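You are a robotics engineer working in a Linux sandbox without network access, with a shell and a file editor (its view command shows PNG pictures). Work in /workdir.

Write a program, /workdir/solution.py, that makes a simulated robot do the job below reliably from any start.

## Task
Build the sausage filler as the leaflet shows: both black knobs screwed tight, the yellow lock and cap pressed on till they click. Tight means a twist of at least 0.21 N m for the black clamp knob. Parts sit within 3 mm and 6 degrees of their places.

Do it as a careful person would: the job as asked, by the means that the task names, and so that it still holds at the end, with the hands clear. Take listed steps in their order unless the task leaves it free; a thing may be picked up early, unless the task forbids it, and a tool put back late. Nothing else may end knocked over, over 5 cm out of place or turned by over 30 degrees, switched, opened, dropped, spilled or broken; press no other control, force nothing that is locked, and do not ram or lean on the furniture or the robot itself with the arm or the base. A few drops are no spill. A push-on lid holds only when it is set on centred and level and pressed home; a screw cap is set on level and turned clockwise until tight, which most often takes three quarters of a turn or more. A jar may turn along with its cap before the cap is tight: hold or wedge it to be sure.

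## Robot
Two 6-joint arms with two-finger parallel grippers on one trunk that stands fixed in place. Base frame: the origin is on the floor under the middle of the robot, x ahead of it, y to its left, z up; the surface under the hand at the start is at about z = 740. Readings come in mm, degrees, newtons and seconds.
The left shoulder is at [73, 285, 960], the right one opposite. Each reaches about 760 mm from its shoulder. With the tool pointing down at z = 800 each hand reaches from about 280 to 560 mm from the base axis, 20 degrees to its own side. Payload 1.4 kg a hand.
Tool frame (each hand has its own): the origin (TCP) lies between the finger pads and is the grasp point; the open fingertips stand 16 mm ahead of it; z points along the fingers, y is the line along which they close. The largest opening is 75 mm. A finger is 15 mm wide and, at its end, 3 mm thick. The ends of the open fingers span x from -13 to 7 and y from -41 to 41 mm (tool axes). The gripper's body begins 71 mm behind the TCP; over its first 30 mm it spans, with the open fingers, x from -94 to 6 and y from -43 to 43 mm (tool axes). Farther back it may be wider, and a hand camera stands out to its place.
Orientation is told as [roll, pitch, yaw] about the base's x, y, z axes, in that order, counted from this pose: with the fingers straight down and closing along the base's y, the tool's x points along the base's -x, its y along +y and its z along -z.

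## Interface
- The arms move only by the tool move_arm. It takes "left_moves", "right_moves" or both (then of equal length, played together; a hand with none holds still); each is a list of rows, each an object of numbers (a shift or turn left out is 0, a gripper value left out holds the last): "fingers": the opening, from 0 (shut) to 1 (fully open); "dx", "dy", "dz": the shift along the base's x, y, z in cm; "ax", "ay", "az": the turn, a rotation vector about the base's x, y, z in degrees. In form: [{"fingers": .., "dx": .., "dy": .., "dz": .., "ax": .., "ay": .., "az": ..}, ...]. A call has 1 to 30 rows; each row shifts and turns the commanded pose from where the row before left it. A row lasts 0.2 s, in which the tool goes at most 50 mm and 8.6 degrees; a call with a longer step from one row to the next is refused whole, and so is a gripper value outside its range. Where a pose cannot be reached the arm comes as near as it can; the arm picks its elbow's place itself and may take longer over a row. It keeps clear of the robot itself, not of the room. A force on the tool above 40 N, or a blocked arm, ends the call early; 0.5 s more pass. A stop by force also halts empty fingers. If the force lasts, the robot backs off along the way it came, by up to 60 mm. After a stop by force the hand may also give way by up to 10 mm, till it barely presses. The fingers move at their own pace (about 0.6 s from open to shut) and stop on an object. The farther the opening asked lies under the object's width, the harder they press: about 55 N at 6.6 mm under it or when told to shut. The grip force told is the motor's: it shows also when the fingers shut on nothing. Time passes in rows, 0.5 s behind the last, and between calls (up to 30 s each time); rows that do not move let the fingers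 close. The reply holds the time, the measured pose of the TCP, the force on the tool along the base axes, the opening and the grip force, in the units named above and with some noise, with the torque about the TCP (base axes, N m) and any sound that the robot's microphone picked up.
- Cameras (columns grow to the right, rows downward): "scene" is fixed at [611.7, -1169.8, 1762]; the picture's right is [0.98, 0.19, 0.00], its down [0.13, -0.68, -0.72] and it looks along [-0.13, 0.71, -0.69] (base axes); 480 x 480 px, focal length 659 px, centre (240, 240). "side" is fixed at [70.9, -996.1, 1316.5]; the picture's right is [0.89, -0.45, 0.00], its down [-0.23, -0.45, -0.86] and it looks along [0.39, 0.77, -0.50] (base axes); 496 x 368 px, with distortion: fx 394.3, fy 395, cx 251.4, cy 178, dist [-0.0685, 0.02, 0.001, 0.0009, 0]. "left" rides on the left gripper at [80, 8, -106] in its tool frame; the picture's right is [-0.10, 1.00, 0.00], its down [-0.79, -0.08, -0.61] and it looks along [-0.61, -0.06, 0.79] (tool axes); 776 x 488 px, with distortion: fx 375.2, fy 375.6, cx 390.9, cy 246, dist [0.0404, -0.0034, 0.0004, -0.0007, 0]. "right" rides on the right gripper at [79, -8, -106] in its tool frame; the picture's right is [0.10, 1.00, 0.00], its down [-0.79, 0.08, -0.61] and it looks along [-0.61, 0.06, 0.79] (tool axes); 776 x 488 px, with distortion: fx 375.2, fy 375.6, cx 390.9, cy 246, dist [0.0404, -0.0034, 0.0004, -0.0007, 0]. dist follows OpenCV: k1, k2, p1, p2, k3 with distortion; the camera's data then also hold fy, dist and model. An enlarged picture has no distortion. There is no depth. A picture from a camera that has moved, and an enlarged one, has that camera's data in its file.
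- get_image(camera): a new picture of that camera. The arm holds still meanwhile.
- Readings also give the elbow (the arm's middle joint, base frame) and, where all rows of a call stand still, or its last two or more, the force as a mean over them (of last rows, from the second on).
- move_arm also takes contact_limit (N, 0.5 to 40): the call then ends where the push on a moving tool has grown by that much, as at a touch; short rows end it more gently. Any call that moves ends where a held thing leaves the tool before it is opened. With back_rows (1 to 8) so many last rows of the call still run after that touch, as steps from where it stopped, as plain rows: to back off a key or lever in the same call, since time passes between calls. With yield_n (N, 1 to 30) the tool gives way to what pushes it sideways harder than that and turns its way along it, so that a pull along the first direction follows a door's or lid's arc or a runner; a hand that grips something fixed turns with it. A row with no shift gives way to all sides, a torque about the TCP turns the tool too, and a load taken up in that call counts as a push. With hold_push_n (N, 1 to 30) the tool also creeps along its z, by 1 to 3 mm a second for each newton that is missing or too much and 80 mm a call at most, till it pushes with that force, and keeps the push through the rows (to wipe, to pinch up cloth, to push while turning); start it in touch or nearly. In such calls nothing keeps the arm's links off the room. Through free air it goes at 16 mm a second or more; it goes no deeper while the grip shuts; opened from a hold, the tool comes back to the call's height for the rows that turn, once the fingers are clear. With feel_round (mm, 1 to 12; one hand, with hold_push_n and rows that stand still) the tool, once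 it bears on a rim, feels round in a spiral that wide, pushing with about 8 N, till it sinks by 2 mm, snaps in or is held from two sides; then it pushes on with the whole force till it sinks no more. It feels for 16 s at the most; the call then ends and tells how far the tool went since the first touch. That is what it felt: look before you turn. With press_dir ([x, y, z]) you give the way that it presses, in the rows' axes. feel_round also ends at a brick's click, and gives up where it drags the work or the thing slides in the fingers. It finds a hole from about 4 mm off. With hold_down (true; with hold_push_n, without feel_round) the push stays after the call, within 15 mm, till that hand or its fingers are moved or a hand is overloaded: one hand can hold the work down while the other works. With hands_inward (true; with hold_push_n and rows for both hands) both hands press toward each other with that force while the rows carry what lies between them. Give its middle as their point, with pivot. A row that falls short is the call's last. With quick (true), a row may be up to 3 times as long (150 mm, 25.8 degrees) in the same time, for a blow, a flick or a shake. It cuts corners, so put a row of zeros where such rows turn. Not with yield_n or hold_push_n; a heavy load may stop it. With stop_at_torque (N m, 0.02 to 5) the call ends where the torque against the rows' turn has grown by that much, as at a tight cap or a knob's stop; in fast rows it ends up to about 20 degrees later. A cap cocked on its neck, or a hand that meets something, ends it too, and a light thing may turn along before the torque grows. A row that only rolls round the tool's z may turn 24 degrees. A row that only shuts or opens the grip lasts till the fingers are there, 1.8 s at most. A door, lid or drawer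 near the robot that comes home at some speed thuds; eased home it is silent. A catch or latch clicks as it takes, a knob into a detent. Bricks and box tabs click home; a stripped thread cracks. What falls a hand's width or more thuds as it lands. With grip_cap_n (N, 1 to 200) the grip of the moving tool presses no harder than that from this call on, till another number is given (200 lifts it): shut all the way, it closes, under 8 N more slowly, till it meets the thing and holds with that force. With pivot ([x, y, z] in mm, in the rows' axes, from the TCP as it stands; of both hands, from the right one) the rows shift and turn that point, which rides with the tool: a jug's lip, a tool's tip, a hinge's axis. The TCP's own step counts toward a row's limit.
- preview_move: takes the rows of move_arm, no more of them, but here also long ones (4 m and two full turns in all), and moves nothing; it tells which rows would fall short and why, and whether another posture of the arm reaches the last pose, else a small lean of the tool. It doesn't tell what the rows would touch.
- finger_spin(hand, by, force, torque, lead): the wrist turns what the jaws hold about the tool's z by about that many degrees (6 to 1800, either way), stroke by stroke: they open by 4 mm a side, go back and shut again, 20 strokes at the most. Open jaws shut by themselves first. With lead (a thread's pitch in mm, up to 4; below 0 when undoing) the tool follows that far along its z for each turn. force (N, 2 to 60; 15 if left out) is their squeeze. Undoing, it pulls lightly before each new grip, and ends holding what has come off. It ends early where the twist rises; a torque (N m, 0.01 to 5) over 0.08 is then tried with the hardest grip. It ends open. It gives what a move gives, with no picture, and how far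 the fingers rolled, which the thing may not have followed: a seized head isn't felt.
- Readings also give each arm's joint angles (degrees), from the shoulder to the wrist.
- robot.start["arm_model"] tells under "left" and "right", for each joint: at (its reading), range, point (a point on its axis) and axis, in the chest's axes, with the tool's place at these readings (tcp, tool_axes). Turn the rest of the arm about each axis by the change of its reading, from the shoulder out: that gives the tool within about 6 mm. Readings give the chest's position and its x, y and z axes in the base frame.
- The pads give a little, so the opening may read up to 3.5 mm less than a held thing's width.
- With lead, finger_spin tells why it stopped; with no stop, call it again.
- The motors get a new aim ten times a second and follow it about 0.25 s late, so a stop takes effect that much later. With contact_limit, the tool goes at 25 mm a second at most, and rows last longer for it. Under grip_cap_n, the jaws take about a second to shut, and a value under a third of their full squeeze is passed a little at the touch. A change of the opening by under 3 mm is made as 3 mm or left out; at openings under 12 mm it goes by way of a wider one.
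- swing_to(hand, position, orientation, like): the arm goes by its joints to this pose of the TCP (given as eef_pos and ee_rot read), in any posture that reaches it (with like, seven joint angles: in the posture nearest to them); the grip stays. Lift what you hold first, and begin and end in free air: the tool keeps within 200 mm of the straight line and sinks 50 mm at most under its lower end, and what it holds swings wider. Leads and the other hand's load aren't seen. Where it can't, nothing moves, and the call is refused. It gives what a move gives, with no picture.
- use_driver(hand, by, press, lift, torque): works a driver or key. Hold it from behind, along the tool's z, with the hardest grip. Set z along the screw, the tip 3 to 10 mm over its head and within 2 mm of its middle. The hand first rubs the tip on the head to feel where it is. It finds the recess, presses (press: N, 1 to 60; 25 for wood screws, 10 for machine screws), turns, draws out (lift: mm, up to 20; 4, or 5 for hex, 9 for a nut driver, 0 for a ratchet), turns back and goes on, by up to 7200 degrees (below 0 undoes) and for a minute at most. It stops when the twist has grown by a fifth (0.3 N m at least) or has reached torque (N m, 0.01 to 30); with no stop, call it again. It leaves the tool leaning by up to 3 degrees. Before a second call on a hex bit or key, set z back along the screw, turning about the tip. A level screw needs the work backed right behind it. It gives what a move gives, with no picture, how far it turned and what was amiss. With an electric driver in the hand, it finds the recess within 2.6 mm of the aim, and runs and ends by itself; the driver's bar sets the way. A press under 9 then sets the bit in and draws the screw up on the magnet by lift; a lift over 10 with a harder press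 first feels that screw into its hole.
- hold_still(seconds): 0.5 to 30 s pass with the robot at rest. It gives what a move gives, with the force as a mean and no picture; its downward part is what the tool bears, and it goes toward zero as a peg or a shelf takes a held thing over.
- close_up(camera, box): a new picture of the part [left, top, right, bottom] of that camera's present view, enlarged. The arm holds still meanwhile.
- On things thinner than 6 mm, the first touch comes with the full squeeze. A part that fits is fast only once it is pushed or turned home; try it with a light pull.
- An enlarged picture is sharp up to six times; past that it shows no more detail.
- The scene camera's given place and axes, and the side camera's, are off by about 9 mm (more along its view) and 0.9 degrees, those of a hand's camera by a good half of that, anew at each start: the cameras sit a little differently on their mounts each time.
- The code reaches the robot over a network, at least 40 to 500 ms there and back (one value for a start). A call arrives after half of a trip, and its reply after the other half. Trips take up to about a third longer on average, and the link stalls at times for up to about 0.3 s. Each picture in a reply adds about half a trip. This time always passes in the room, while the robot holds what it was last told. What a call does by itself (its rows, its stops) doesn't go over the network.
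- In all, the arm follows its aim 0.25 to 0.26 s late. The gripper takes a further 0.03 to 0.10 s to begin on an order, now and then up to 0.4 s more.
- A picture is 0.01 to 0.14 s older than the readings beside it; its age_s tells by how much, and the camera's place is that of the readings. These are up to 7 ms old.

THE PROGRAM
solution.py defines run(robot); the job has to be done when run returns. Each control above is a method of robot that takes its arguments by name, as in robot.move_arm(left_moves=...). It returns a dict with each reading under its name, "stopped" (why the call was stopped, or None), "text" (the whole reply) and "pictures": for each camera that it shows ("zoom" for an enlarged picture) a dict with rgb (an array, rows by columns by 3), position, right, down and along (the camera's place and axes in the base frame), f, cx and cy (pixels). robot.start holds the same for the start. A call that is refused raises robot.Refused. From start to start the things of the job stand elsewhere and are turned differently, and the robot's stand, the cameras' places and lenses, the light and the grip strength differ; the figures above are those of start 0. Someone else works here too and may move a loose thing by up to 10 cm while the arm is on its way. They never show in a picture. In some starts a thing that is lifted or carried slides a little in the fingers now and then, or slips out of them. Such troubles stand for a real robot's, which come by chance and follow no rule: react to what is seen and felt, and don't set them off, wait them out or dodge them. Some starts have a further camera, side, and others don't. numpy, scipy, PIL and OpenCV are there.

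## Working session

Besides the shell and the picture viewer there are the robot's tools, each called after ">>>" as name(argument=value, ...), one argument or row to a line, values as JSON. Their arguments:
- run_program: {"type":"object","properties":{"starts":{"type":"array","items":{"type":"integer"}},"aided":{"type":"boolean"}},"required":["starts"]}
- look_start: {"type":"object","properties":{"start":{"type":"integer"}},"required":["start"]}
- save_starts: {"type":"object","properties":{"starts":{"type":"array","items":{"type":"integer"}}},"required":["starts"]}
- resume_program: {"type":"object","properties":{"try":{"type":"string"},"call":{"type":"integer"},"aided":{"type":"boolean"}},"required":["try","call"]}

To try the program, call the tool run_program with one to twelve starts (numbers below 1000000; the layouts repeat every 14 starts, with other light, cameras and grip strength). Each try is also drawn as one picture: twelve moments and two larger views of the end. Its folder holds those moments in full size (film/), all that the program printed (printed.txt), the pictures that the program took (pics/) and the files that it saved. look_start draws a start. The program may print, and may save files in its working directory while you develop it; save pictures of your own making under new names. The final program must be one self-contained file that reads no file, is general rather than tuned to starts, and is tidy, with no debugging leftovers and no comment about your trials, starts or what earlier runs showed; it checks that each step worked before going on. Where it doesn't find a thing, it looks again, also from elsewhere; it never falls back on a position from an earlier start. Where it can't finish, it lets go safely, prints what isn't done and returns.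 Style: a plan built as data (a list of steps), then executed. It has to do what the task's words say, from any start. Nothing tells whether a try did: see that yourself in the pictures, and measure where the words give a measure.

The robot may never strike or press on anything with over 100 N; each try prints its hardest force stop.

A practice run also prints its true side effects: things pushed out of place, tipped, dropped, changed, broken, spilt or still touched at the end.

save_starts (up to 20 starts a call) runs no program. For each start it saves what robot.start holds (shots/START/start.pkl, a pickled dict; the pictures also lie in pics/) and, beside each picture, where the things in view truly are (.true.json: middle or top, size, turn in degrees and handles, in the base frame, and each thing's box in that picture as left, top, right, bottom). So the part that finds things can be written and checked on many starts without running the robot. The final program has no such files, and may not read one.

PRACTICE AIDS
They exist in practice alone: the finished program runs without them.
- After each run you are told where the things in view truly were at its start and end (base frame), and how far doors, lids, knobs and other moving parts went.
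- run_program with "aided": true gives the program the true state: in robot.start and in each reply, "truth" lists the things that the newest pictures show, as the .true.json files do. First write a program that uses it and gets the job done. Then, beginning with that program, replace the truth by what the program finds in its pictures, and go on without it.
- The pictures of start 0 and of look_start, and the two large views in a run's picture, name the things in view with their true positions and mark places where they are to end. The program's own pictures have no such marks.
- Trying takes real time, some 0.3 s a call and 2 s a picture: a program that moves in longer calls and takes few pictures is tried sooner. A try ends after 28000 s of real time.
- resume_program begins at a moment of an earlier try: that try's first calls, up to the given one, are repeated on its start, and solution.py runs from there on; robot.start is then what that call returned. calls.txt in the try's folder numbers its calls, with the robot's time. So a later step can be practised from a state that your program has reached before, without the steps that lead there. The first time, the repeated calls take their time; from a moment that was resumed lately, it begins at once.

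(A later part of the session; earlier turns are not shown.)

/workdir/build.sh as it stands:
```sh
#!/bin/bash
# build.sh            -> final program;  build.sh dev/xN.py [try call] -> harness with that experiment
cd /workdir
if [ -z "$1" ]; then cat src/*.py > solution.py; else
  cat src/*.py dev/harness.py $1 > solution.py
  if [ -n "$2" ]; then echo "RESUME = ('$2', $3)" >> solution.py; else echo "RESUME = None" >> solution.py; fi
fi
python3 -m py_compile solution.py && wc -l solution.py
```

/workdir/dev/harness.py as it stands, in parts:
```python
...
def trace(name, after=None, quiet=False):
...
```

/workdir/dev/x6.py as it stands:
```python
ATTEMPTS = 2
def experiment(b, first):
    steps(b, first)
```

```bash
cd /workdir && sed -n 297,390p src/m_skills.py && cat >> dev/traces.py <<'EOF'
for n in ('clear_bench', 'left_at_work', 'bring', 'uncover', 'grasp'): trace(n)
EOF
./build.sh dev/x6.py && cat dev/lg.sh
```

```text
    # ---- taking and setting down

    def take(self, part, move):
        """Picks a part up. Tells whether it lay as the move expects; if not, the move has to be planned anew."""
        arm, grip, views = move.arm, move.grip, []
        self.move, part.at, part.stance = move, move.source, move.source
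        self.spread(arm, grip.opening)
        grip.cost += 1
        self.travel(arm, arm.solve(shift(z=HOVER) @ part.at @ grip.approach))
        grip.cost -= 1
        if not self.sight(arm, part, views, 16):
            raise Setback(f"the {part.kind.name} is not where it was")
        change = between(move.source, part.at)
        if norm(change[:3]) > 12 or norm(change[3:]) > 7:
            part.lay(part.at)
            return False
        grip.cost += 1
        self.glide(arm, shift(z=16) @ part.at @ grip.approach)
        self.sight(arm, part, views, 5)
        self.grasp(arm, part, grip, HOVER)
        grip.cost -= 1
        return True

    def grasp(self, arm, part, grip, height):
        """Comes down on a part from just above it, shuts the fingers and lifts it by that height."""
        tool = part.at @ grip.approach
        self.settle(arm, shift(z=16) @ tool, np.zeros(3), 2.0, 2)
        self.glide(arm, tool, 6)
        self.settle(arm, tool, np.zeros(3), 2.2, 3)
        self.rig.fingers(arm, 0 if grip.opening > grip.width else grip.width + 12)
        if not grips_well(arm, grip):
            raise Setback(f"the fingers missed the {part.kind.name}")
        held = inverse(arm.tool) @ tool @ inverse(grip.tool)
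        arm.hold(part, arm.tool @ nudged(held, between(held, inverse(grip.tool)) * (0, 1, 0, 1, 0, 1)))
        self.rise(arm, height)
        if not self.sight_held(arm, 6) or not grips_well(arm, grip):
            raise Setback(f"the {part.kind.name} is not in the fingers")

    def let_go(self, arm, grip, height):
        arm.held = None
        self.glide(arm, arm.tool, free=False)
        self.rig.fingers(arm, freed(grip))
        self.rise(arm, height)

    def lay_down(self, move):
        arm = move.arm
        goal = move.goal @ move.grip.tool
        self.travel(arm, arm.solve(shift(z=HOVER) @ goal))
        part, self.move = arm.held, move
        wanted, lowest = (carry(at, part.shape.skin)[:, 2].min() for at in (move.goal, goal @ arm.grip))
        self.glide(arm, shift(z=wanted - 2 - lowest) @ goal, 6, free=False)
        self.let_go(arm, move.grip, HOVER)
        part.at = part.stance = move.goal
        if not self.sight(arm, part, [], 16):
            raise Setback(f"the {part.kind.name} is not where it was laid")
        part.lay(part.at)

    def park(self, part, taken=False, step=None, depth=2):
        """Lays a part on a free spot outside the cells that are taken, other parts out of its way first."""
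        scene, stage = self.scene, staged(step or last_fitting(part.kind), self.scene.site)
        for _ in range(4):
            others = [other for other in scene.loose if other is not part]
            move = plan_parking(self.arms, scene, part, taken | scene.bench(), scene.obstacles(), stage)
            if move and self.take(part, move):
                return self.lay_down(move)
            if not move:
                move = depth and plan_parking(self.arms, scene, part, taken | scene.bench(), scene.obstacles(*others), stage)
                if not move:
                    break
                blockers, needed = in_the_way(move, HOVER, others)
                for blocker in blockers:
                    self.park(blocker, taken | needed, depth=depth - 1)
        raise Stuck(f"the {part.kind.name} cannot be moved")

    def uncover(self, kind):
        """Looks again for a part that has not been seen, then behind the larger loose parts."""
        covers = sorted(self.scene.loose, key=lambda part: -part.shape.reach)[:2]
        for cover in (None, *covers):
            if not self.scene.lying(kind):
                if cover in self.scene.loose:
                    self.park(cover, footprint(cover, 60))
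                self.rest()
                self.look_round()
        if not self.scene.lying(kind):
            raise Setback(f"the {kind.name} is not to be seen")

    def fetch(self, step):
        """Takes a part for a step in such a way that it can be built in. Gives the move."""
        scene = self.scene

        def easiest(*ignored):
            moves = [(plan_move(self.arms, part, stage.seat, stage.rise, *[scene.obstacles(part, *ignored)] * 2), part)
                     for part in scene.lying(step.kind)]
2984 solution.py
#!/bin/bash
# lg.sh run from to [width]
awk -v a=$2 -v b=$3 '$1>=a && $1<=b' /workdir/runs/$1/log.txt | grep -vE '^ *[0-9]+ +[0-9.]+ +(line_up|engage|lower|insert|fetch|fit_part) ' | sed -E 's/ -> None//; s/ +/ /g; s/\[ /[/g; s/ \]/]/g; s/ on base//; s/ free=False//; s/\.0?([] ])/\1/g' | cut -c1-${4:-200}
```

>>> run_program(
  starts=[13,7,11,5,6,10,0],
  aided=true,
)

```text
start 13: the program ran to its end; ended at 568 s after 251 calls; force stops 1, the hardest at 40 N; side effects: none; picture: runs/040_start13/film.png
truly, at the start (base frame, mm): sausage filler base middle [562.0, -69.0, 841.0], turned 94.0 degrees; filling nozzle middle [362.0, 196.0, 753.0], turned 5.0 degrees; blue sealing ring middle [455.0, 337.0, 756.0], turned -93.0 degrees; filler barrel middle [597.0, 124.0, 795.0], turned -174.0 degrees; piston middle [661.0, 364.0, 829.0], turned -123.0 degrees; red bridge middle [612.0, -291.0, 761.0], turned -95.0 degrees; nylon washer middle [443.0, -116.0, 742.0], turned 148.0 degrees; nylon washer middle [345.0, -299.0, 742.0], turned 159.0 degrees; hand wheel middle [529.0, -462.0, 747.0], turned 54.0 degrees; yellow nozzle lock middle [554.0, 408.0, 746.0], turned 162.0 degrees; black clamp knob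 middle [451.0, -333.0, 748.0], turned -92.0 degrees; black clamp knob middle [382.0, -74.0, 748.0], turned -112.0 degrees; yellow spindle cap middle [370.0, -413.0, 748.0], turned -57.0 degrees; washer rest middle [440.0, -240.0, 747.0], turned -90.0 degrees; lock rest middle [440.0, 210.0, 746.0], turned -90.0 degrees; nozzle rest middle [480.0, 120.0, 748.0], turned -90.0 degrees
truly, at the end (base frame, mm): sausage filler base middle [441.0, -91.0, 841.0], turned 25.0 degrees; filling nozzle middle [481.0, -179.0, 773.0], turned 25.0 degrees; blue sealing ring middle [435.0, -89.0, 805.0], turned 157.0 degrees; filler barrel middle [597.0, 124.0, 795.0], turned -174.0 degrees; piston middle [661.0, 364.0, 829.0], turned -123.0 degrees; red bridge middle [612.0, -291.0, 761.0], turned -95.0 degrees; nylon washer middle [363.0, -243.0, 742.0], turned 124.0 degrees; nylon washer middle [345.0, -299.0, 742.0], turned 159.0 degrees; hand wheel middle [529.0, -462.0, 747.0], turned 54.0 degrees; yellow nozzle lock middle [463.0, -140.0, 807.0], turned 25.0 degrees; black clamp knob middle [451.0, -333.0, 748.0], turned -92.0 degrees; black clamp knob middle [379.0, -506.0, 748.0], turned 176.0 degrees; yellow spindle cap middle [370.0, -413.0, 748.0], turned -57.0 degrees; seal board middle [454.0, 338.0, 747.0], turned -92.0 degrees; lock rest middle [440.0, 210.0, 746.0], turned -90.0 degrees; nozzle rest middle [480.0, 120.0, 748.0], turned -90.0 degrees
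239 the left hand cannot reach there.
251 the blue ring is not where it was laid.
FAILED fit part (blue ring)
calls 251 clock 568 cpu 67

start 7: the program ran to its end; ended at 782 s after 372 calls; force stops 0; side effects: wf seal is still touched; picture: runs/040_start7/film.png
truly, at the start (base frame, mm): sausage filler base middle [472.0, -152.0, 841.0], turned -169.0 degrees; filling nozzle middle [627.0, 202.0, 753.0], turned -56.0 degrees; blue sealing ring middle [420.0, 210.0, 756.0], turned -90.0 degrees; filler barrel middle [717.0, -98.0, 795.0], turned -141.0 degrees; piston middle [733.0, 66.0, 829.0], turned -169.0 degrees; red bridge middle [552.0, -345.0, 761.0], turned -91.0 degrees; nylon washer middle [378.0, -499.0, 742.0], turned -166.0 degrees; nylon washer middle [598.0, -631.0, 742.0], turned -103.0 degrees; hand wheel middle [512.0, -507.0, 747.0], turned 92.0 degrees; yellow nozzle lock middle [355.0, 19.0, 746.0], turned 3.0 degrees; black clamp knob middle [640.0, -285.0, 748.0], turned -176.0 degrees; black clamp knob middle [732.0, -233.0, 748.0], turned 148.0 degrees; yellow spindle cap middle [357.0, -314.0, 748.0], turned -162.0 degrees; washer rest middle [440.0, -340.0, 747.0], turned -90.0 degrees; lock rest middle [440.0, 110.0, 746.0], turned -90.0 degrees; nozzle rest middle [480.0, 20.0, 748.0], turned -90.0 degrees
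truly, at the end (base frame, mm): sausage filler base middle [413.0, -127.0, 841.0], turned 138.0 degrees; filling nozzle middle [477.0, -55.0, 773.0], turned 138.0 degrees; blue sealing ring middle [427.0, 220.0, 756.0], turned -77.0 degrees; filler barrel middle [717.0, -98.0, 795.0], turned -141.0 degrees; piston middle [733.0, 66.0, 829.0], turned -169.0 degrees; red bridge middle [457.0, -586.0, 745.0], turned -27.0 degrees; nylon washer middle [378.0, -499.0, 742.0], turned -166.0 degrees; nylon washer middle [598.0, -631.0, 742.0], turned -103.0 degrees; hand wheel middle [512.0, -507.0, 747.0], turned 92.0 degrees; yellow nozzle lock middle [449.0, -87.0, 807.0], turned 138.0 degrees; black clamp knob middle [640.0, -285.0, 748.0], turned -176.0 degrees; black clamp knob middle [732.0, -233.0, 748.0], turned 148.0 degrees; yellow spindle cap middle [357.0, -314.0, 748.0], turned -162.0 degrees; seal board middle [427.0, 220.0, 747.0], turned -86.0 degrees; lock rest middle [440.0, 110.0, 746.0], turned -90.0 degrees; nozzle rest middle [480.0, 20.0, 748.0], turned -90.0 degrees
334 the fingers missed the blue ring.
372 the fingers missed the blue ring.
FAILED fit part (blue ring)
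calls 372 clock 782 cpu 79

start 11: the program ran to its end; ended at 579 s after 230 calls; force stops 0; side effects: none; picture: runs/040_start11/film.png
truly, at the start (base frame, mm): sausage filler base middle [414.0, -232.0, 841.0], turned -88.0 degrees; filling nozzle middle [267.0, -185.0, 753.0], turned 42.0 degrees; blue sealing ring middle [415.0, 120.0, 756.0], turned -56.0 degrees; filler barrel middle [607.0, 8.0, 795.0], turned -25.0 degrees; piston middle [462.0, -57.0, 829.0], turned 9.0 degrees; red bridge middle [426.0, -445.0, 761.0], turned -114.0 degrees; nylon washer middle [534.0, -494.0, 742.0], turned 170.0 degrees; nylon washer middle [251.0, -303.0, 742.0], turned -11.0 degrees; hand wheel middle [494.0, -610.0, 747.0], turned -102.0 degrees; yellow nozzle lock middle [219.0, 112.0, 746.0], turned -56.0 degrees; black clamp knob middle [201.0, -453.0, 748.0], turned -109.0 degrees; black clamp knob middle [600.0, -172.0, 748.0], turned -68.0 degrees; yellow spindle cap middle [344.0, -391.0, 748.0], turned 19.0 degrees; washer rest middle [290.0, -390.0, 747.0], turned -90.0 degrees; nozzle rest middle [330.0, -30.0, 748.0], turned -90.0 degrees; lock rest middle [290.0, 60.0, 746.0], turned -90.0 degrees
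truly, at the end (base frame, mm): sausage filler base middle [429.0, -236.0, 841.0], turned -97.0 degrees; filling nozzle middle [333.0, -224.0, 773.0], turned -97.0 degrees; blue sealing ring middle [211.0, -416.0, 742.0], turned -108.0 degrees; filler barrel middle [607.0, 8.0, 795.0], turned -25.0 degrees; piston middle [462.0, -57.0, 829.0], turned 9.0 degrees; red bridge middle [426.0, -445.0, 761.0], turned -114.0 degrees; nylon washer middle [534.0, -494.0, 742.0], turned 170.0 degrees; nylon washer middle [251.0, -303.0, 742.0], turned -11.0 degrees; hand wheel middle [494.0, -610.0, 747.0], turned -102.0 degrees; yellow nozzle lock middle [376.0, -229.0, 807.0], turned 83.0 degrees; black clamp knob middle [205.0, -431.0, 755.0], turned -104.0 degrees; black clamp knob middle [293.0, -496.0, 748.0], turned -113.0 degrees; yellow spindle cap middle [344.0, -391.0, 748.0], turned 19.0 degrees; washer rest middle [290.0, -390.0, 747.0], turned -90.0 degrees; bridge rest middle [426.0, -445.0, 748.0], turned -114.0 degrees
199 the fingers missed the blue ring.
230 the blue ring cannot be moved.
FAILED fit part (blue ring)
calls 230 clock 579 cpu 67

start 5: the program ran to its end; ended at 671 s after 315 calls; force stops 0; side effects: wf board tipped; wf board on the floor; picture: runs/040_start5/film.png
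truly, at the start (base frame, mm): sausage filler base middle [538.0, 209.0, 841.0], turned -137.0 degrees; filling nozzle middle [397.0, 20.0, 753.0], turned 82.0 degrees; blue sealing ring middle [246.0, 312.0, 756.0], turned -47.0 degrees; filler barrel middle [454.0, 382.0, 795.0], turned -108.0 degrees; piston middle [277.0, 468.0, 829.0], turned -9.0 degrees; red bridge middle [605.0, -39.0, 761.0], turned -23.0 degrees; nylon washer middle [464.0, -83.0, 742.0], turned -53.0 degrees; nylon washer middle [654.0, -292.0, 751.0], turned -75.0 degrees; hand wheel middle [612.0, -270.0, 747.0], turned -62.0 degrees; yellow nozzle lock middle [348.0, -65.0, 746.0], turned -178.0 degrees; black clamp knob middle [229.0, 74.0, 748.0], turned -92.0 degrees; black clamp knob middle [473.0, 84.0, 748.0], turned -107.0 degrees; yellow spindle cap middle [707.0, 66.0, 748.0], turned 44.0 degrees; nozzle rest middle [325.0, 141.0, 748.0], turned -45.0 degrees; lock rest middle [233.0, 177.0, 746.0], turned -45.0 degrees; seal board middle [246.0, 312.0, 747.0], turned -47.0 degrees
truly, at the end (base frame, mm): sausage filler base middle [442.0, 262.0, 841.0], turned -17.0 degrees; filling nozzle middle [413.0, 170.0, 773.0], turned -17.0 degrees; blue sealing ring middle [144.0, 496.0, 742.0], turned 3.0 degrees; filler barrel middle [401.0, 582.0, 795.0], turned -89.0 degrees; piston middle [278.0, 467.0, 829.0], turned -10.0 degrees; red bridge middle [605.0, -39.0, 761.0], turned -23.0 degrees; nylon washer middle [464.0, -83.0, 742.0], turned -53.0 degrees; nylon washer middle [654.0, -292.0, 751.0], turned -75.0 degrees; hand wheel middle [612.0, -270.0, 747.0], turned -62.0 degrees; yellow nozzle lock middle [426.0, 211.0, 807.0], turned 164.0 degrees; black clamp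 knob middle [229.0, 74.0, 748.0], turned -92.0 degrees; black clamp knob middle [473.0, 84.0, 748.0], turned -107.0 degrees; yellow spindle cap middle [707.0, 66.0, 748.0], turned 44.0 degrees; lock rest middle [233.0, 177.0, 746.0], turned -45.0 degrees; nozzle rest middle [325.0, 141.0, 748.0], turned -45.0 degrees
244 the fingers missed the blue ring.
315 the piston cannot be moved.
FAILED fit part (blue ring)
calls 315 clock 671 cpu 99

start 6: the program ran to its end; ended at 2198 s after 659 calls; force stops 0; side effects: none; picture: runs/040_start6/film.png
truly, at the start (base frame, mm): sausage filler base middle [577.0, -36.0, 841.0], turned 105.0 degrees; filling nozzle middle [304.0, -78.0, 753.0], turned 175.0 degrees; blue sealing ring middle [344.0, 358.0, 756.0], turned -107.0 degrees; filler barrel middle [586.0, 172.0, 795.0], turned -57.0 degrees; piston middle [529.0, 322.0, 829.0], turned -133.0 degrees; red bridge middle [572.0, -250.0, 761.0], turned -103.0 degrees; nylon washer middle [320.0, 13.0, 746.0], turned 7.0 degrees; nylon washer middle [440.0, -92.0, 742.0], turned -21.0 degrees; hand wheel middle [369.0, -391.0, 747.0], turned -180.0 degrees; yellow nozzle lock middle [423.0, 220.0, 746.0], turned -128.0 degrees; black clamp knob middle [478.0, -283.0, 748.0], turned 123.0 degrees; black clamp knob middle [417.0, -40.0, 748.0], turned -69.0 degrees; yellow spindle cap middle [515.0, -463.0, 748.0], turned -138.0 degrees; washer rest middle [340.0, -240.0, 747.0], turned -90.0 degrees; nozzle rest middle [329.0, 45.0, 748.0], turned -107.0 degrees; lock rest middle [340.0, 210.0, 746.0], turned -90.0 degrees
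truly, at the end (base frame, mm): sausage filler base middle [428.0, -112.0, 841.0], turned 15.0 degrees; filling nozzle middle [322.0, -494.0, 753.0], turned 62.0 degrees; blue sealing ring middle [344.0, 358.0, 756.0], turned -107.0 degrees; filler barrel middle [586.0, 172.0, 795.0], turned -57.0 degrees; piston middle [529.0, 322.0, 829.0], turned -133.0 degrees; red bridge middle [568.0, -258.0, 761.0], turned -99.0 degrees; nylon washer middle [320.0, 13.0, 746.0], turned 7.0 degrees; nylon washer middle [410.0, -274.0, 742.0], turned -52.0 degrees; hand wheel middle [369.0, -391.0, 747.0], turned -180.0 degrees; yellow nozzle lock middle [423.0, 220.0, 746.0], turned -128.0 degrees; black clamp knob middle [478.0, -283.0, 748.0], turned 123.0 degrees; black clamp knob middle [244.0, -18.0, 748.0], turned -32.0 degrees; yellow spindle cap middle [515.0, -463.0, 748.0], turned -138.0 degrees; washer rest middle [336.0, -241.0, 747.0], turned -84.0 degrees; seal board middle [344.0, 358.0, 747.0], turned -107.0 degrees; bridge rest middle [567.0, -259.0, 748.0], turned -98.0 degrees
646 the nozzle does not go in.
659 the nozzle is not where it was laid.
FAILED fit part (nozzle)
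calls 659 clock 2198 cpu 73

start 10: the program ran to its end; ended at 1417 s after 635 calls; force stops 0; side effects: wf bridge is still touched; picture: runs/040_start10/film.png
truly, at the start (base frame, mm): sausage filler base middle [514.0, -11.0, 841.0], turned 89.0 degrees; filling nozzle middle [671.0, 83.0, 753.0], turned -144.0 degrees; blue sealing ring middle [436.0, 406.0, 756.0], turned -106.0 degrees; filler barrel middle [551.0, 248.0, 795.0], turned -100.0 degrees; piston middle [756.0, 229.0, 829.0], turned 97.0 degrees; red bridge middle [636.0, -253.0, 761.0], turned -92.0 degrees; nylon washer middle [535.0, -156.0, 742.0], turned 67.0 degrees; nylon washer middle [427.0, -284.0, 742.0], turned -111.0 degrees; hand wheel middle [610.0, -418.0, 747.0], turned -68.0 degrees; yellow nozzle lock middle [560.0, 158.0, 746.0], turned 146.0 degrees; black clamp knob middle [326.0, -80.0, 748.0], turned -132.0 degrees; black clamp knob middle [391.0, -19.0, 748.0], turned 70.0 degrees; yellow spindle cap middle [387.0, 41.0, 748.0], turned 173.0 degrees; washer rest middle [390.0, -190.0, 747.0], turned -90.0 degrees; nozzle rest middle [430.0, 170.0, 748.0], turned -90.0 degrees; lock rest middle [390.0, 260.0, 746.0], turned -90.0 degrees
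truly, at the end (base frame, mm): sausage filler base middle [382.0, -30.0, 841.0], turned 31.0 degrees; filling nozzle middle [432.0, -112.0, 773.0], turned 31.0 degrees; blue sealing ring middle [379.0, -26.0, 797.0], turned 165.0 degrees; filler barrel middle [379.0, -25.0, 854.0], turned -143.0 degrees; piston middle [380.0, -26.0, 888.0], turned 31.0 degrees; red bridge middle [387.0, -22.0, 1119.0], turned -152.0 degrees; nylon washer middle [535.0, -156.0, 742.0], turned 67.0 degrees; nylon washer middle [427.0, -284.0, 742.0], turned -111.0 degrees; hand wheel middle [610.0, -418.0, 747.0], turned -68.0 degrees; yellow nozzle lock middle [410.0, -76.0, 807.0], turned 31.0 degrees; black clamp knob middle [354.0, -339.0, 748.0], turned 172.0 degrees; black clamp knob middle [365.0, -428.0, 748.0], turned -1.0 degrees; yellow spindle cap middle [319.0, 204.0, 748.0], turned -170.0 degrees; seal board middle [435.0, 407.0, 747.0], turned -106.0 degrees; lock rest middle [390.0, 260.0, 746.0], turned -90.0 degrees; washer rest middle [390.0, -190.0, 747.0], turned -90.0 degrees
631 the red bridge does not go in.
635 the right hand cannot reach there.
FAILED fit part (red bridge)
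calls 635 clock 1417 cpu 131

start 0: the program ran to its end; ended at 2573 s after 1281 calls; force stops 0; side effects: none; picture: runs/040_start0/film.png
truly, at the start (base frame, mm): sausage filler base middle [525.0, -126.0, 841.0], turned -24.0 degrees; filling nozzle middle [523.0, 26.0, 753.0], turned -100.0 degrees; blue sealing ring middle [420.0, 264.0, 756.0], turned -80.0 degrees; filler barrel middle [641.0, 125.0, 795.0], turned 160.0 degrees; piston middle [631.0, 299.0, 829.0], turned 65.0 degrees; red bridge middle [580.0, -393.0, 761.0], turned -79.0 degrees; nylon washer middle [453.0, -368.0, 742.0], turned 61.0 degrees; nylon washer middle [318.0, -423.0, 742.0], turned 117.0 degrees; hand wheel middle [402.0, -561.0, 747.0], turned 2.0 degrees; yellow nozzle lock middle [297.0, -84.0, 746.0], turned 175.0 degrees; black clamp knob middle [373.0, -207.0, 748.0], turned 1.0 degrees; black clamp knob middle [638.0, -260.0, 748.0], turned -173.0 degrees; yellow spindle cap middle [344.0, -153.0, 748.0], turned -119.0 degrees; washer rest middle [390.0, -290.0, 747.0], turned -90.0 degrees; nozzle rest middle [430.0, 70.0, 748.0], turned -90.0 degrees; lock rest middle [390.0, 160.0, 746.0], turned -90.0 degrees
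truly, at the end (base frame, mm): sausage filler base middle [371.0, -55.0, 841.0], turned -33.0 degrees; filling nozzle middle [319.0, -137.0, 773.0], turned -33.0 degrees; blue sealing ring middle [374.0, -50.0, 797.0], turned -128.0 degrees; filler barrel middle [374.0, -51.0, 854.0], turned 127.0 degrees; piston middle [374.0, -51.0, 888.0], turned 46.0 degrees; red bridge middle [374.0, -52.0, 914.0], turned -33.0 degrees; nylon washer middle [435.0, -90.0, 921.0], turned 96.0 degrees; nylon washer middle [314.0, -12.0, 921.0], turned -160.0 degrees; hand wheel middle [374.0, -51.0, 959.0], turned 51.0 degrees; yellow nozzle lock middle [342.0, -101.0, 807.0], turned 148.0 degrees; black clamp knob middle [434.0, -90.0, 932.0], turned 8.0 degrees; black clamp knob middle [313.0, -12.0, 932.0], turned -139.0 degrees; yellow spindle cap middle [374.0, -51.0, 975.0], turned -108.0 degrees; washer rest middle [390.0, -290.0, 747.0], turned -90.0 degrees; seal board middle [419.0, 264.0, 747.0], turned -80.0 degrees; lock rest middle [390.0, 160.0, 746.0], turned -90.0 degrees
148 the yellow lock is not where it was.
810 the knob does not get tight.
calls 1281 clock 2573 cpu 199
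```

```bash
cd /workdir && ls runs | grep 040 && for s in 13 7 11 5; do echo "== $s"; grep -nE '!!!!|FAILED|####' runs/040_start$s/log.txt | cut -c1-170; done
```

```text
040_start0
040_start10
040_start11
040_start13
040_start5
040_start6
040_start7
== 13
3:  55  112.0 #### checkpoint before step 1 cpu 30
59: 106  252.4 #### checkpoint before step 2 cpu 43
62: 106  252.4 #### checkpoint before step 3 cpu 43
112: 150  342.4 #### checkpoint before step 4 cpu 51
171: 208  452.9 #### checkpoint before step 5 cpu 59
188: 220  492.6 #### checkpoint before step 6 cpu 60
216: 239  534.9  !!!! Setback: the left hand cannot reach there. glide < insert < fit_part < do
225: 251  568.1  !!!! Setback: the blue ring is not where it was laid. lay_down < back_out < do
226: 251  568.1 #### FAILED fit part (blue ring)
227: 251  568.1 #### checkpoint before step 6 cpu 67
== 7
3:  54  117.3 #### checkpoint before step 1 cpu 28
51:  98  252.5 #### checkpoint before step 2 cpu 44
54:  98  252.5 #### checkpoint before step 3 cpu 44
107: 153  376.6 #### checkpoint before step 4 cpu 51
221: 309  632.5 #### checkpoint before step 5 cpu 71
234: 324  680.6 #### checkpoint before step 6 cpu 73
250: 334  705.1  !!!! Setback: the fingers missed the blue ring. grasp < take < fetch < bring < fit_part < do
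269: 372  782.2  !!!! Setback: the fingers missed the blue ring. grasp < take < fetch < bring < fit_part < do
270: 372  782.2 #### FAILED fit part (blue ring)
271: 372  782.2 #### checkpoint before step 6 cpu 79
== 11
3:  57  139.0 #### checkpoint before step 1 cpu 29
37:  89  249.6 #### checkpoint before step 2 cpu 41
40:  89  249.6 #### checkpoint before step 3 cpu 41
90: 129  342.1 #### checkpoint before step 4 cpu 46
148: 180  450.7 #### checkpoint before step 5 cpu 56
162: 190  484.8 #### checkpoint before step 6 cpu 57
179: 199  512.3  !!!! Setback: the fingers missed the blue ring. grasp < take < fetch < bring < fit_part < do
191: 230  579.2  !!!! Setback: the blue ring cannot be moved. park < fetch < bring < fit_part < do
192: 230  579.2 #### FAILED fit part (blue ring)
193: 230  579.2 #### checkpoint before step 6 cpu 67
== 5
3:  55  105.5 #### checkpoint before step 1 cpu 30
69: 113  278.1 #### checkpoint before step 2 cpu 51
72: 113  278.1 #### checkpoint before step 3 cpu 52
122: 155  358.2 #### checkpoint before step 4 cpu 57
185: 223  465.8 #### checkpoint before step 5 cpu 68
201: 236  500.7 #### checkpoint before step 6 cpu 69
218: 244  522.0  !!!! Setback: the fingers missed the blue ring. grasp < take < fetch < bring < fit_part < do
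256: 315  670.7  !!!! Setback: the piston cannot be moved. park < uncover < fetch < bring < fit_part < do
257: 315  670.7 #### FAILED fit part (blue ring)
258: 315  670.7 #### checkpoint before step 6 cpu 99
```

View /workdir/runs/040_start0/film.png

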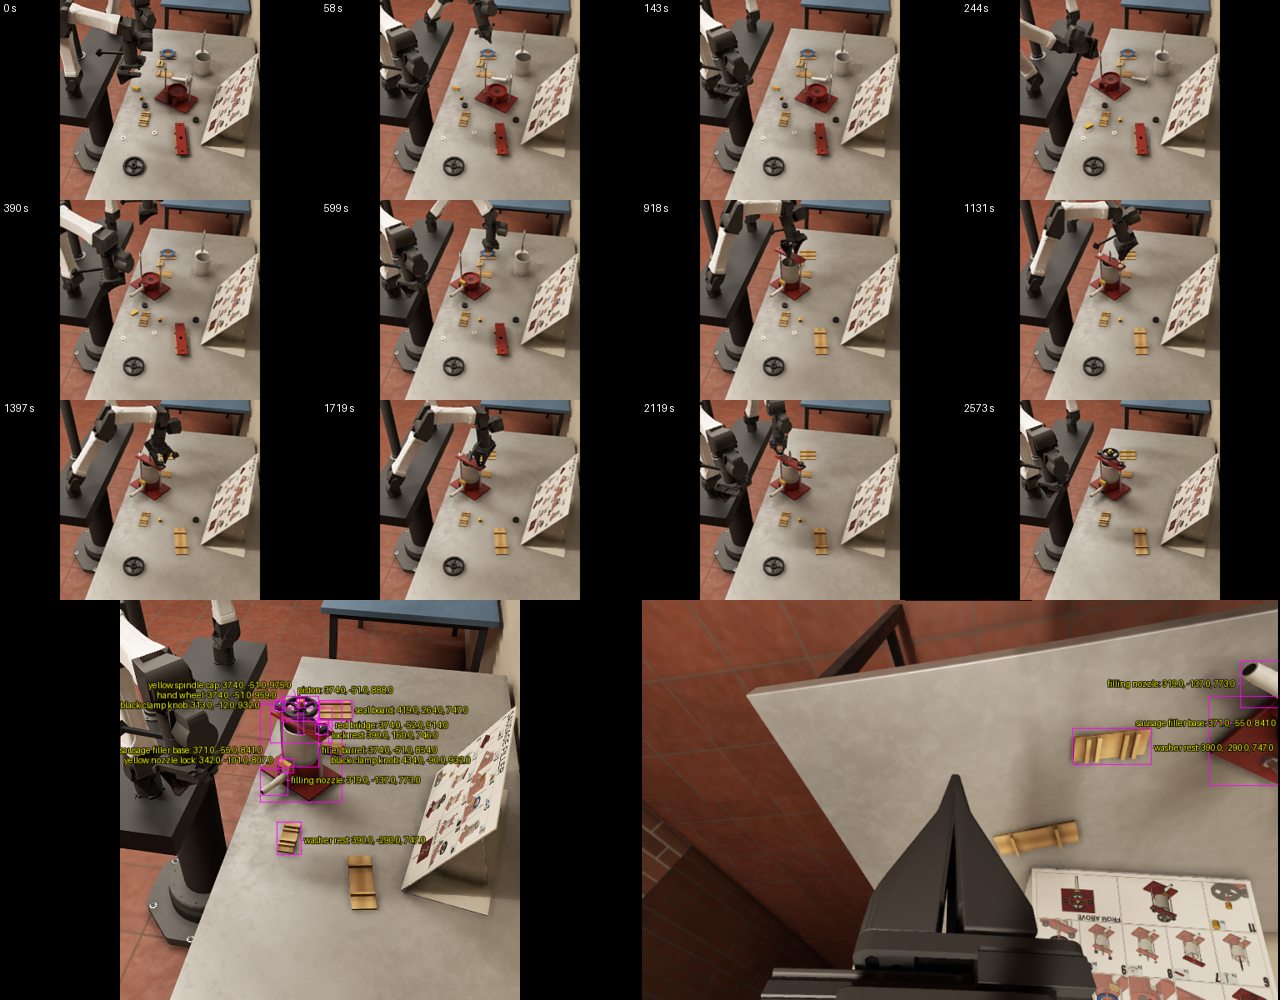

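```bash
cd /workdir && dev/lg.sh 040_start7 324 372 170; echo; dev/lg.sh 040_start11 190 200 170; echo;  dev/lg.sh 040_start5 236 245 170; echo; dev/lg.sh 040_start13 220 251 170
```

```text
 324 680.6 #### checkpoint before step 6 cpu 73
 324 680.6 do fit_part blue ring
 324 680.6 left_at_work fit_part blue ring
 324 680.6 bring fit_part blue ring
 324 680.6 uncover Kind(name='blue ring', shape=<<run_path>.Shape object at 0x7
 324 680.6 take blue ring Move(right tilt 34->34 cost 3.4)
 326 686.8 drive right [55.8 66.2 45 34.7 87.7 -3.6] -> True q [56 66 45 35 88 -3] F [-8 -12 1]
 327 686.8 sight right blue ring  16 -> True sup 0.75/215 err [1.4 5 2.4] est [222.9 -263.4 18.2] true [220.3 -260.1 16] tilt 0.0/0 yaw 60.0/-90.0
 328 689.5 glide right [418.4 209.8 785.6] -> True miss [4 5.8 10.1 1.4 -1.1 -0.3] F [-8 -12 2]
 329 689.5 sight right blue ring  5 -> True sup 0.57/382 err [1.6 4.1 2.7] est [222.1 -262.9 18.5] true [220.3 -260.1 16] tilt 0.0/0 yaw 60.0/-90.0
 329 689.5 grasp right blue ring  40.00
 331 694.9 settle right [418.5 208.9 785.9] [0 0 0] 2.00 2 miss [4.6 5.7 8.1 1.6 -1.2 -0.3] F [-9 -12 0]
 332 697.5 glide right [418.5 208.9 769.9] 6 -> True miss [-1.2 -1.6 -4.6 -0.3 0.2 0.1] F [-3 -3 4]
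 333 699.4 settle right [418.5 208.9 769.9] [0 0 0] 2.20 3 miss [-0.5 -0.7 -1.1 -0 -0 0.1] F [0 0 2]
 334 705.1 !!!! Setback: the fingers missed the blue ring grasp < take < fetch < bring < fit_part < do
 334 705.1 back_out
 340 720.5 drive right [-40 -5.1 97.4 81.7 90.5 -25] -> True q [-40 -6 98 81 90 -25] F [5 -2 3]
 340 720.5 look_round
 363 759.1 =look_round base err [2 -0.9 0 0 0 0.1] at [411.6 -131.6] yaw 138 lacks []
 363 759.1 left_at_work fit_part blue ring
 363 759.1 bring fit_part blue ring
 363 759.1 uncover Kind(name='blue ring', shape=<<run_path>.Shape object at 0x7
 363 759.1 take blue ring Move(right tilt 41->41 cost 3.7)
 366 773.1 drive right [55.4 58.8 62.1 17.9 87 -3.5] -> True q [55 58 62 18 87 -3] F [1 1 3]
 367 773.1 sight right blue ring  16 -> True sup 0.74/196 err [1.2 3.8 2.4] est [217 -266.7 18.4] true [213.8 -263.3 16] tilt 0.1/0 yaw 60.0/-81.0
 368 776.3 glide right [424.9 206.1 785.1] -> True miss [2 -0.9 1.1 -0.1 -0.3 -0] F [-5 -6 1]
 369 776.3 sight right blue ring  5 -> True sup 0.67/380 err [1.2 3.3 2.6] est [216.6 -266.3 18.6] true [213.8 -263.3 16] tilt 0.1/0 yaw 60.0/-81.0
 369 776.3 grasp right blue ring  40.00
 370 778.4 settle right [424.9 205.6 785.3] [0 0 0] 2.00 2 miss [0.6 -0.2 1.4 0.3 0.1 0.2] F [-7 -8 2]
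 371 780.8 glide right [424.9 205.6 769.3] 6 -> True miss [0.8 -0.6 -0.4 0.2 0 0.1] F [0 1 4]
 371 780.8 settle right [424.9 205.6 769.3] [0 0 0] 2.20 3 miss [0.8 -0.6 -0.4 0.2 0 0.1] F [0 1 4]
 372 782.2 !!!! Setback: the fingers missed the blue ring grasp < take < fetch < bring < fit_part < do
 372 782.2 #### FAILED fit part (blue ring)
 372 782.2 #### checkpoint before step 6 cpu 79

 190 484.8 #### checkpoint before step 6 cpu 57
 190 484.8 do fit_part blue ring
 190 484.8 left_at_work fit_part blue ring
 190 484.8 bring fit_part blue ring
 190 484.8 uncover Kind(name='blue ring', shape=<<run_path>.Shape object at 0x7
 190 484.8 take blue ring Move(right tilt 26->26 cost 2.8)
 191 489.4 drive right [-40 -5.1 97.4 81.7 90.5 -25] -> True q [-40 -5 97 82 91 -25] F [0 1 -4]
 194 499.8 drive right [46.8 64.9 46.3 49.7 72 -39.9] -> True q [47 65 46 50 72 -40] F [-8 -8 0]
 195 499.8 sight right blue ring  16 -> True sup 0.86/217 err [2.2 -0.4 2.4] est [-353.8 -62.3 18.4] true [-351.6 -62.3 16] tilt 0.0/0 yaw 90.0/-56.0
 196 503.1 glide right [417.2 114.4 786.1] -> True miss [0.2 -0.3 -1.9 -0.1 0.2 -0.1] F [0 -1 4]
 197 503.1 sight right blue ring  5 -> True sup 0.71/410 err [1.9 -1.3 3.2] est [-352.9 -62.6 19.2] true [-351.6 -62.3 16] tilt 0.0/0 yaw 90.0/-56.0
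 197 503.1 grasp right blue ring  40.00
 197 503.1 settle right [416.9 113.6 786.8] [0 0 0] 2.00 2 miss [-0.9 -1.3 -1.3 -0.1 0.1 -0] F [0 -1 4]
 198 506.4 glide right [416.9 113.6 770.8] 6 -> True miss [-0.2 -1.4 -1.7 -0.2 0.2 -0] F [-1 0 3]
 198 506.4 settle right [416.9 113.6 770.8] [0 0 0] 2.20 3 miss [-0.2 -1.4 -1.7 -0.2 0.2 -0] F [-1 0 3]
 199 512.3 !!!! Setback: the fingers missed the blue ring grasp < take < fetch < bring < fit_part < do
 199 512.3 back_out

 236 500.7 #### checkpoint before step 6 cpu 69
 236 500.7 do fit_part blue ring
 236 500.7 left_at_work fit_part blue ring
 236 500.7 bring fit_part blue ring
 236 500.7 uncover Kind(name='blue ring', shape=<<run_path>.Shape object at 0x7
 236 500.7 take blue ring Move(left tilt 0->0 cost 3.3)
 237 505.3 drive left [-40 -5.1 97.4 81.7 90.5 -25] -> True q [-40 -6 98 82 91 -25] F [3 1 2]
 239 510.9 drive left [-13.3 4.3 145.7 30.5 90.1 46.7] -> True q [-13 4 146 30 90 47] F [-0 1 2]
 240 510.9 sight left blue ring  16 -> True sup 0.90/189 err [-0.3 2.8 -0] est [-203.2 -13.3 16.5] true [-202.1 -14.5 16] tilt 0.0/0 yaw 60.0/-47.0
 241 513.5 glide left [244.8 313.2 782.5] -> True miss [0.9 -0.1 0 -0.2 -0 0] F [1 -2 3]
 242 513.5 sight left blue ring  5 -> True sup 0.86/363 err [-0.4 3 -0.2] est [-203.4 -13.2 16.4] true [-202.1 -14.5 16] tilt 0.0/0 yaw 60.0/-47.0
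 242 513.5 grasp left blue ring  40.00
 242 513.5 settle left [244.7 313.4 782.4] [0 0 0] 2.00 2 miss [0.8 -0 0.1 -0.1 -0 0] F [1 -2 3]
 243 516.5 glide left [244.7 313.4 766.4] 6 -> True miss [0.9 0 0.5 0.2 0 -0] F [1 0 3]
 243 516.5 settle left [244.7 313.4 766.4] [0 0 0] 2.20 3 miss [0.9 0 0.5 0.2 0 -0] F [1 0 3]
 244 522 !!!! Setback: the fingers missed the blue ring grasp < take < fetch < bring < fit_part < do
 244 522 back_out

 220 492.6 #### checkpoint before step 6 cpu 60
 220 492.6 do fit_part blue ring
 220 492.6 left_at_work fit_part blue ring
 220 492.6 bring fit_part blue ring
 220 492.6 uncover Kind(name='blue ring', shape=<<run_path>.Shape object at 0x7
 220 492.6 take blue ring Move(left tilt 18->18 cost 2.9)
 222 498.4 drive right [-40 -5.1 97.4 81.7 90.5 -25] -> True q [-40 -5 97 82 91 -25] F [5 -3 4]
 223 502.6 drive left [-4.2 32.2 104.2 33.8 104.7 54.5] -> True q [-4 32 104 34 105 55] F [0 0 3]
 224 502.6 sight left blue ring  16 -> True sup 0.89/202 err [1 3.3 -1.2] est [193.2 382.1 16.6] true [193.6 377 16] tilt 0.0/0 yaw 60.0/-93.0
 225 505.3 glide left [454.1 337 782.5] -> True miss [-0.9 -1 -0.1 0 0.3 0.2] F [-0 -2 4]
 226 505.3 sight left blue ring  5 -> True sup 0.81/380 err [0.7 3.3 -1] est [192.9 382.2 16.8] true [193.6 377 16] tilt 0.0/0 yaw 60.0/-93.0
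 226 505.3 grasp left blue ring  40.00
 226 505.3 settle left [453.8 336.9 782.7] [0 0 0] 2.00 2 miss [-0.8 -1 -0.3 -0 0.2 0.1] F [-0 -2 4]
 227 508 glide left [453.8 336.9 766.7] 6 -> True miss [2.2 -0.8 1.3 0 -0.2 0.1] F [-1 1 4]
 227 508 settle left [453.8 336.9 766.7] [0 0 0] 2.20 3 miss [2.2 -0.8 1.3 0 -0.2 0.1] F [-1 1 4]
 228 513.2 ! move_arm {} stopped in row 1 (left hand): the force on the tool passed its limit at 40 N (the readings are from after the stop); the commanded pose is now th
 230 516 sight_held left 6 -> True sup 0.93/156 open 46.1 err [2 2.9 -1] tilt 1.6
 230 516 =take -> True opening 46.1
 233 528.2 ! swing_to {'hand': 'left', 'position': [428.36128422829813, -92.98838731377376, 827.732139136896], 'orientation': [-0.1913410174979564, -17.71280608727833, -5
 233 528.2 drive left [46.2 62.6 43.2 57.1 89.6 -4.4] -> True q [47 63 43 57 89 -4] F [-6 6 -0]
 234 528.2 sight_held left 8 -> True sup 0.87/155 open 46.2 err [1.1 -1.1 0.6] tilt 0.6
 235 534.9 drive right [17.1 -19.6 138.5 23.7 73.8 -15] -> True q [16 -18 138 23 73 -15] F [6 -1 2]
 235 534.9 watch left [0 0 67.1] 26 right
 237 534.9 sight_held left 4 <<run_path>.View object at 0x7f2db8c851d0> -> True sup 0.49/163 open 46.1 err [1.2 2 10.9] tilt 8.0
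 239 534.9 compare left blue ring [0 0 67.1] -> True sup 0.81/1403 0.37/575 true [-4.6 -0.7 65] relerr [1.7 2.3 8.8] base [0.9 -2.1 1.3 -0.3] tilt 8.6/11 yaw -75.5/132
 239 534.9 !!!! Setback: the left hand cannot reach there glide < insert < fit_part < do
 239 534.9 back_out
 243 547.2 lay_down Move(left tilt 18->18 cost 2.9)
 244 551.5 drive right [-40 -5.1 97.4 81.7 90.5 -25] -> True q [-39 -4 97 81 90 -24] F [-2 3 -4]
 246 560 drive left [-4.2 32.2 104.2 33.8 104.7 54.5] -> True q [-4 32 104 34 105 55] F [7 -0 -2]
 247 562.9 glide left [453.4 335.7 777.4] 6 -> True miss [0.7 1.2 1 0.4 -0.1 -0.2] F [-2 1 2]
 248 564.4 glide left [452.7 334.4 776.4] -> True miss [-0.2 0.1 0.3 -0 0.1 0] F [0 2 3]
 250 568.1 let_go left  40.00 
 251 568.1 sight left blue ring  16 -> False sup 0.11/206 err [20.3 428 -49] est [192.5 382 18.4] true [-4.6 -0.7 65] tilt 0.0/10 yaw 60.0/157.0
 251 568.1 !!!! Setback: the blue ring is not where it was laid lay_down < back_out < do
 251 568.1 #### FAILED fit part (blue ring)
 251 568.1 #### checkpoint before step 6 cpu 67
```

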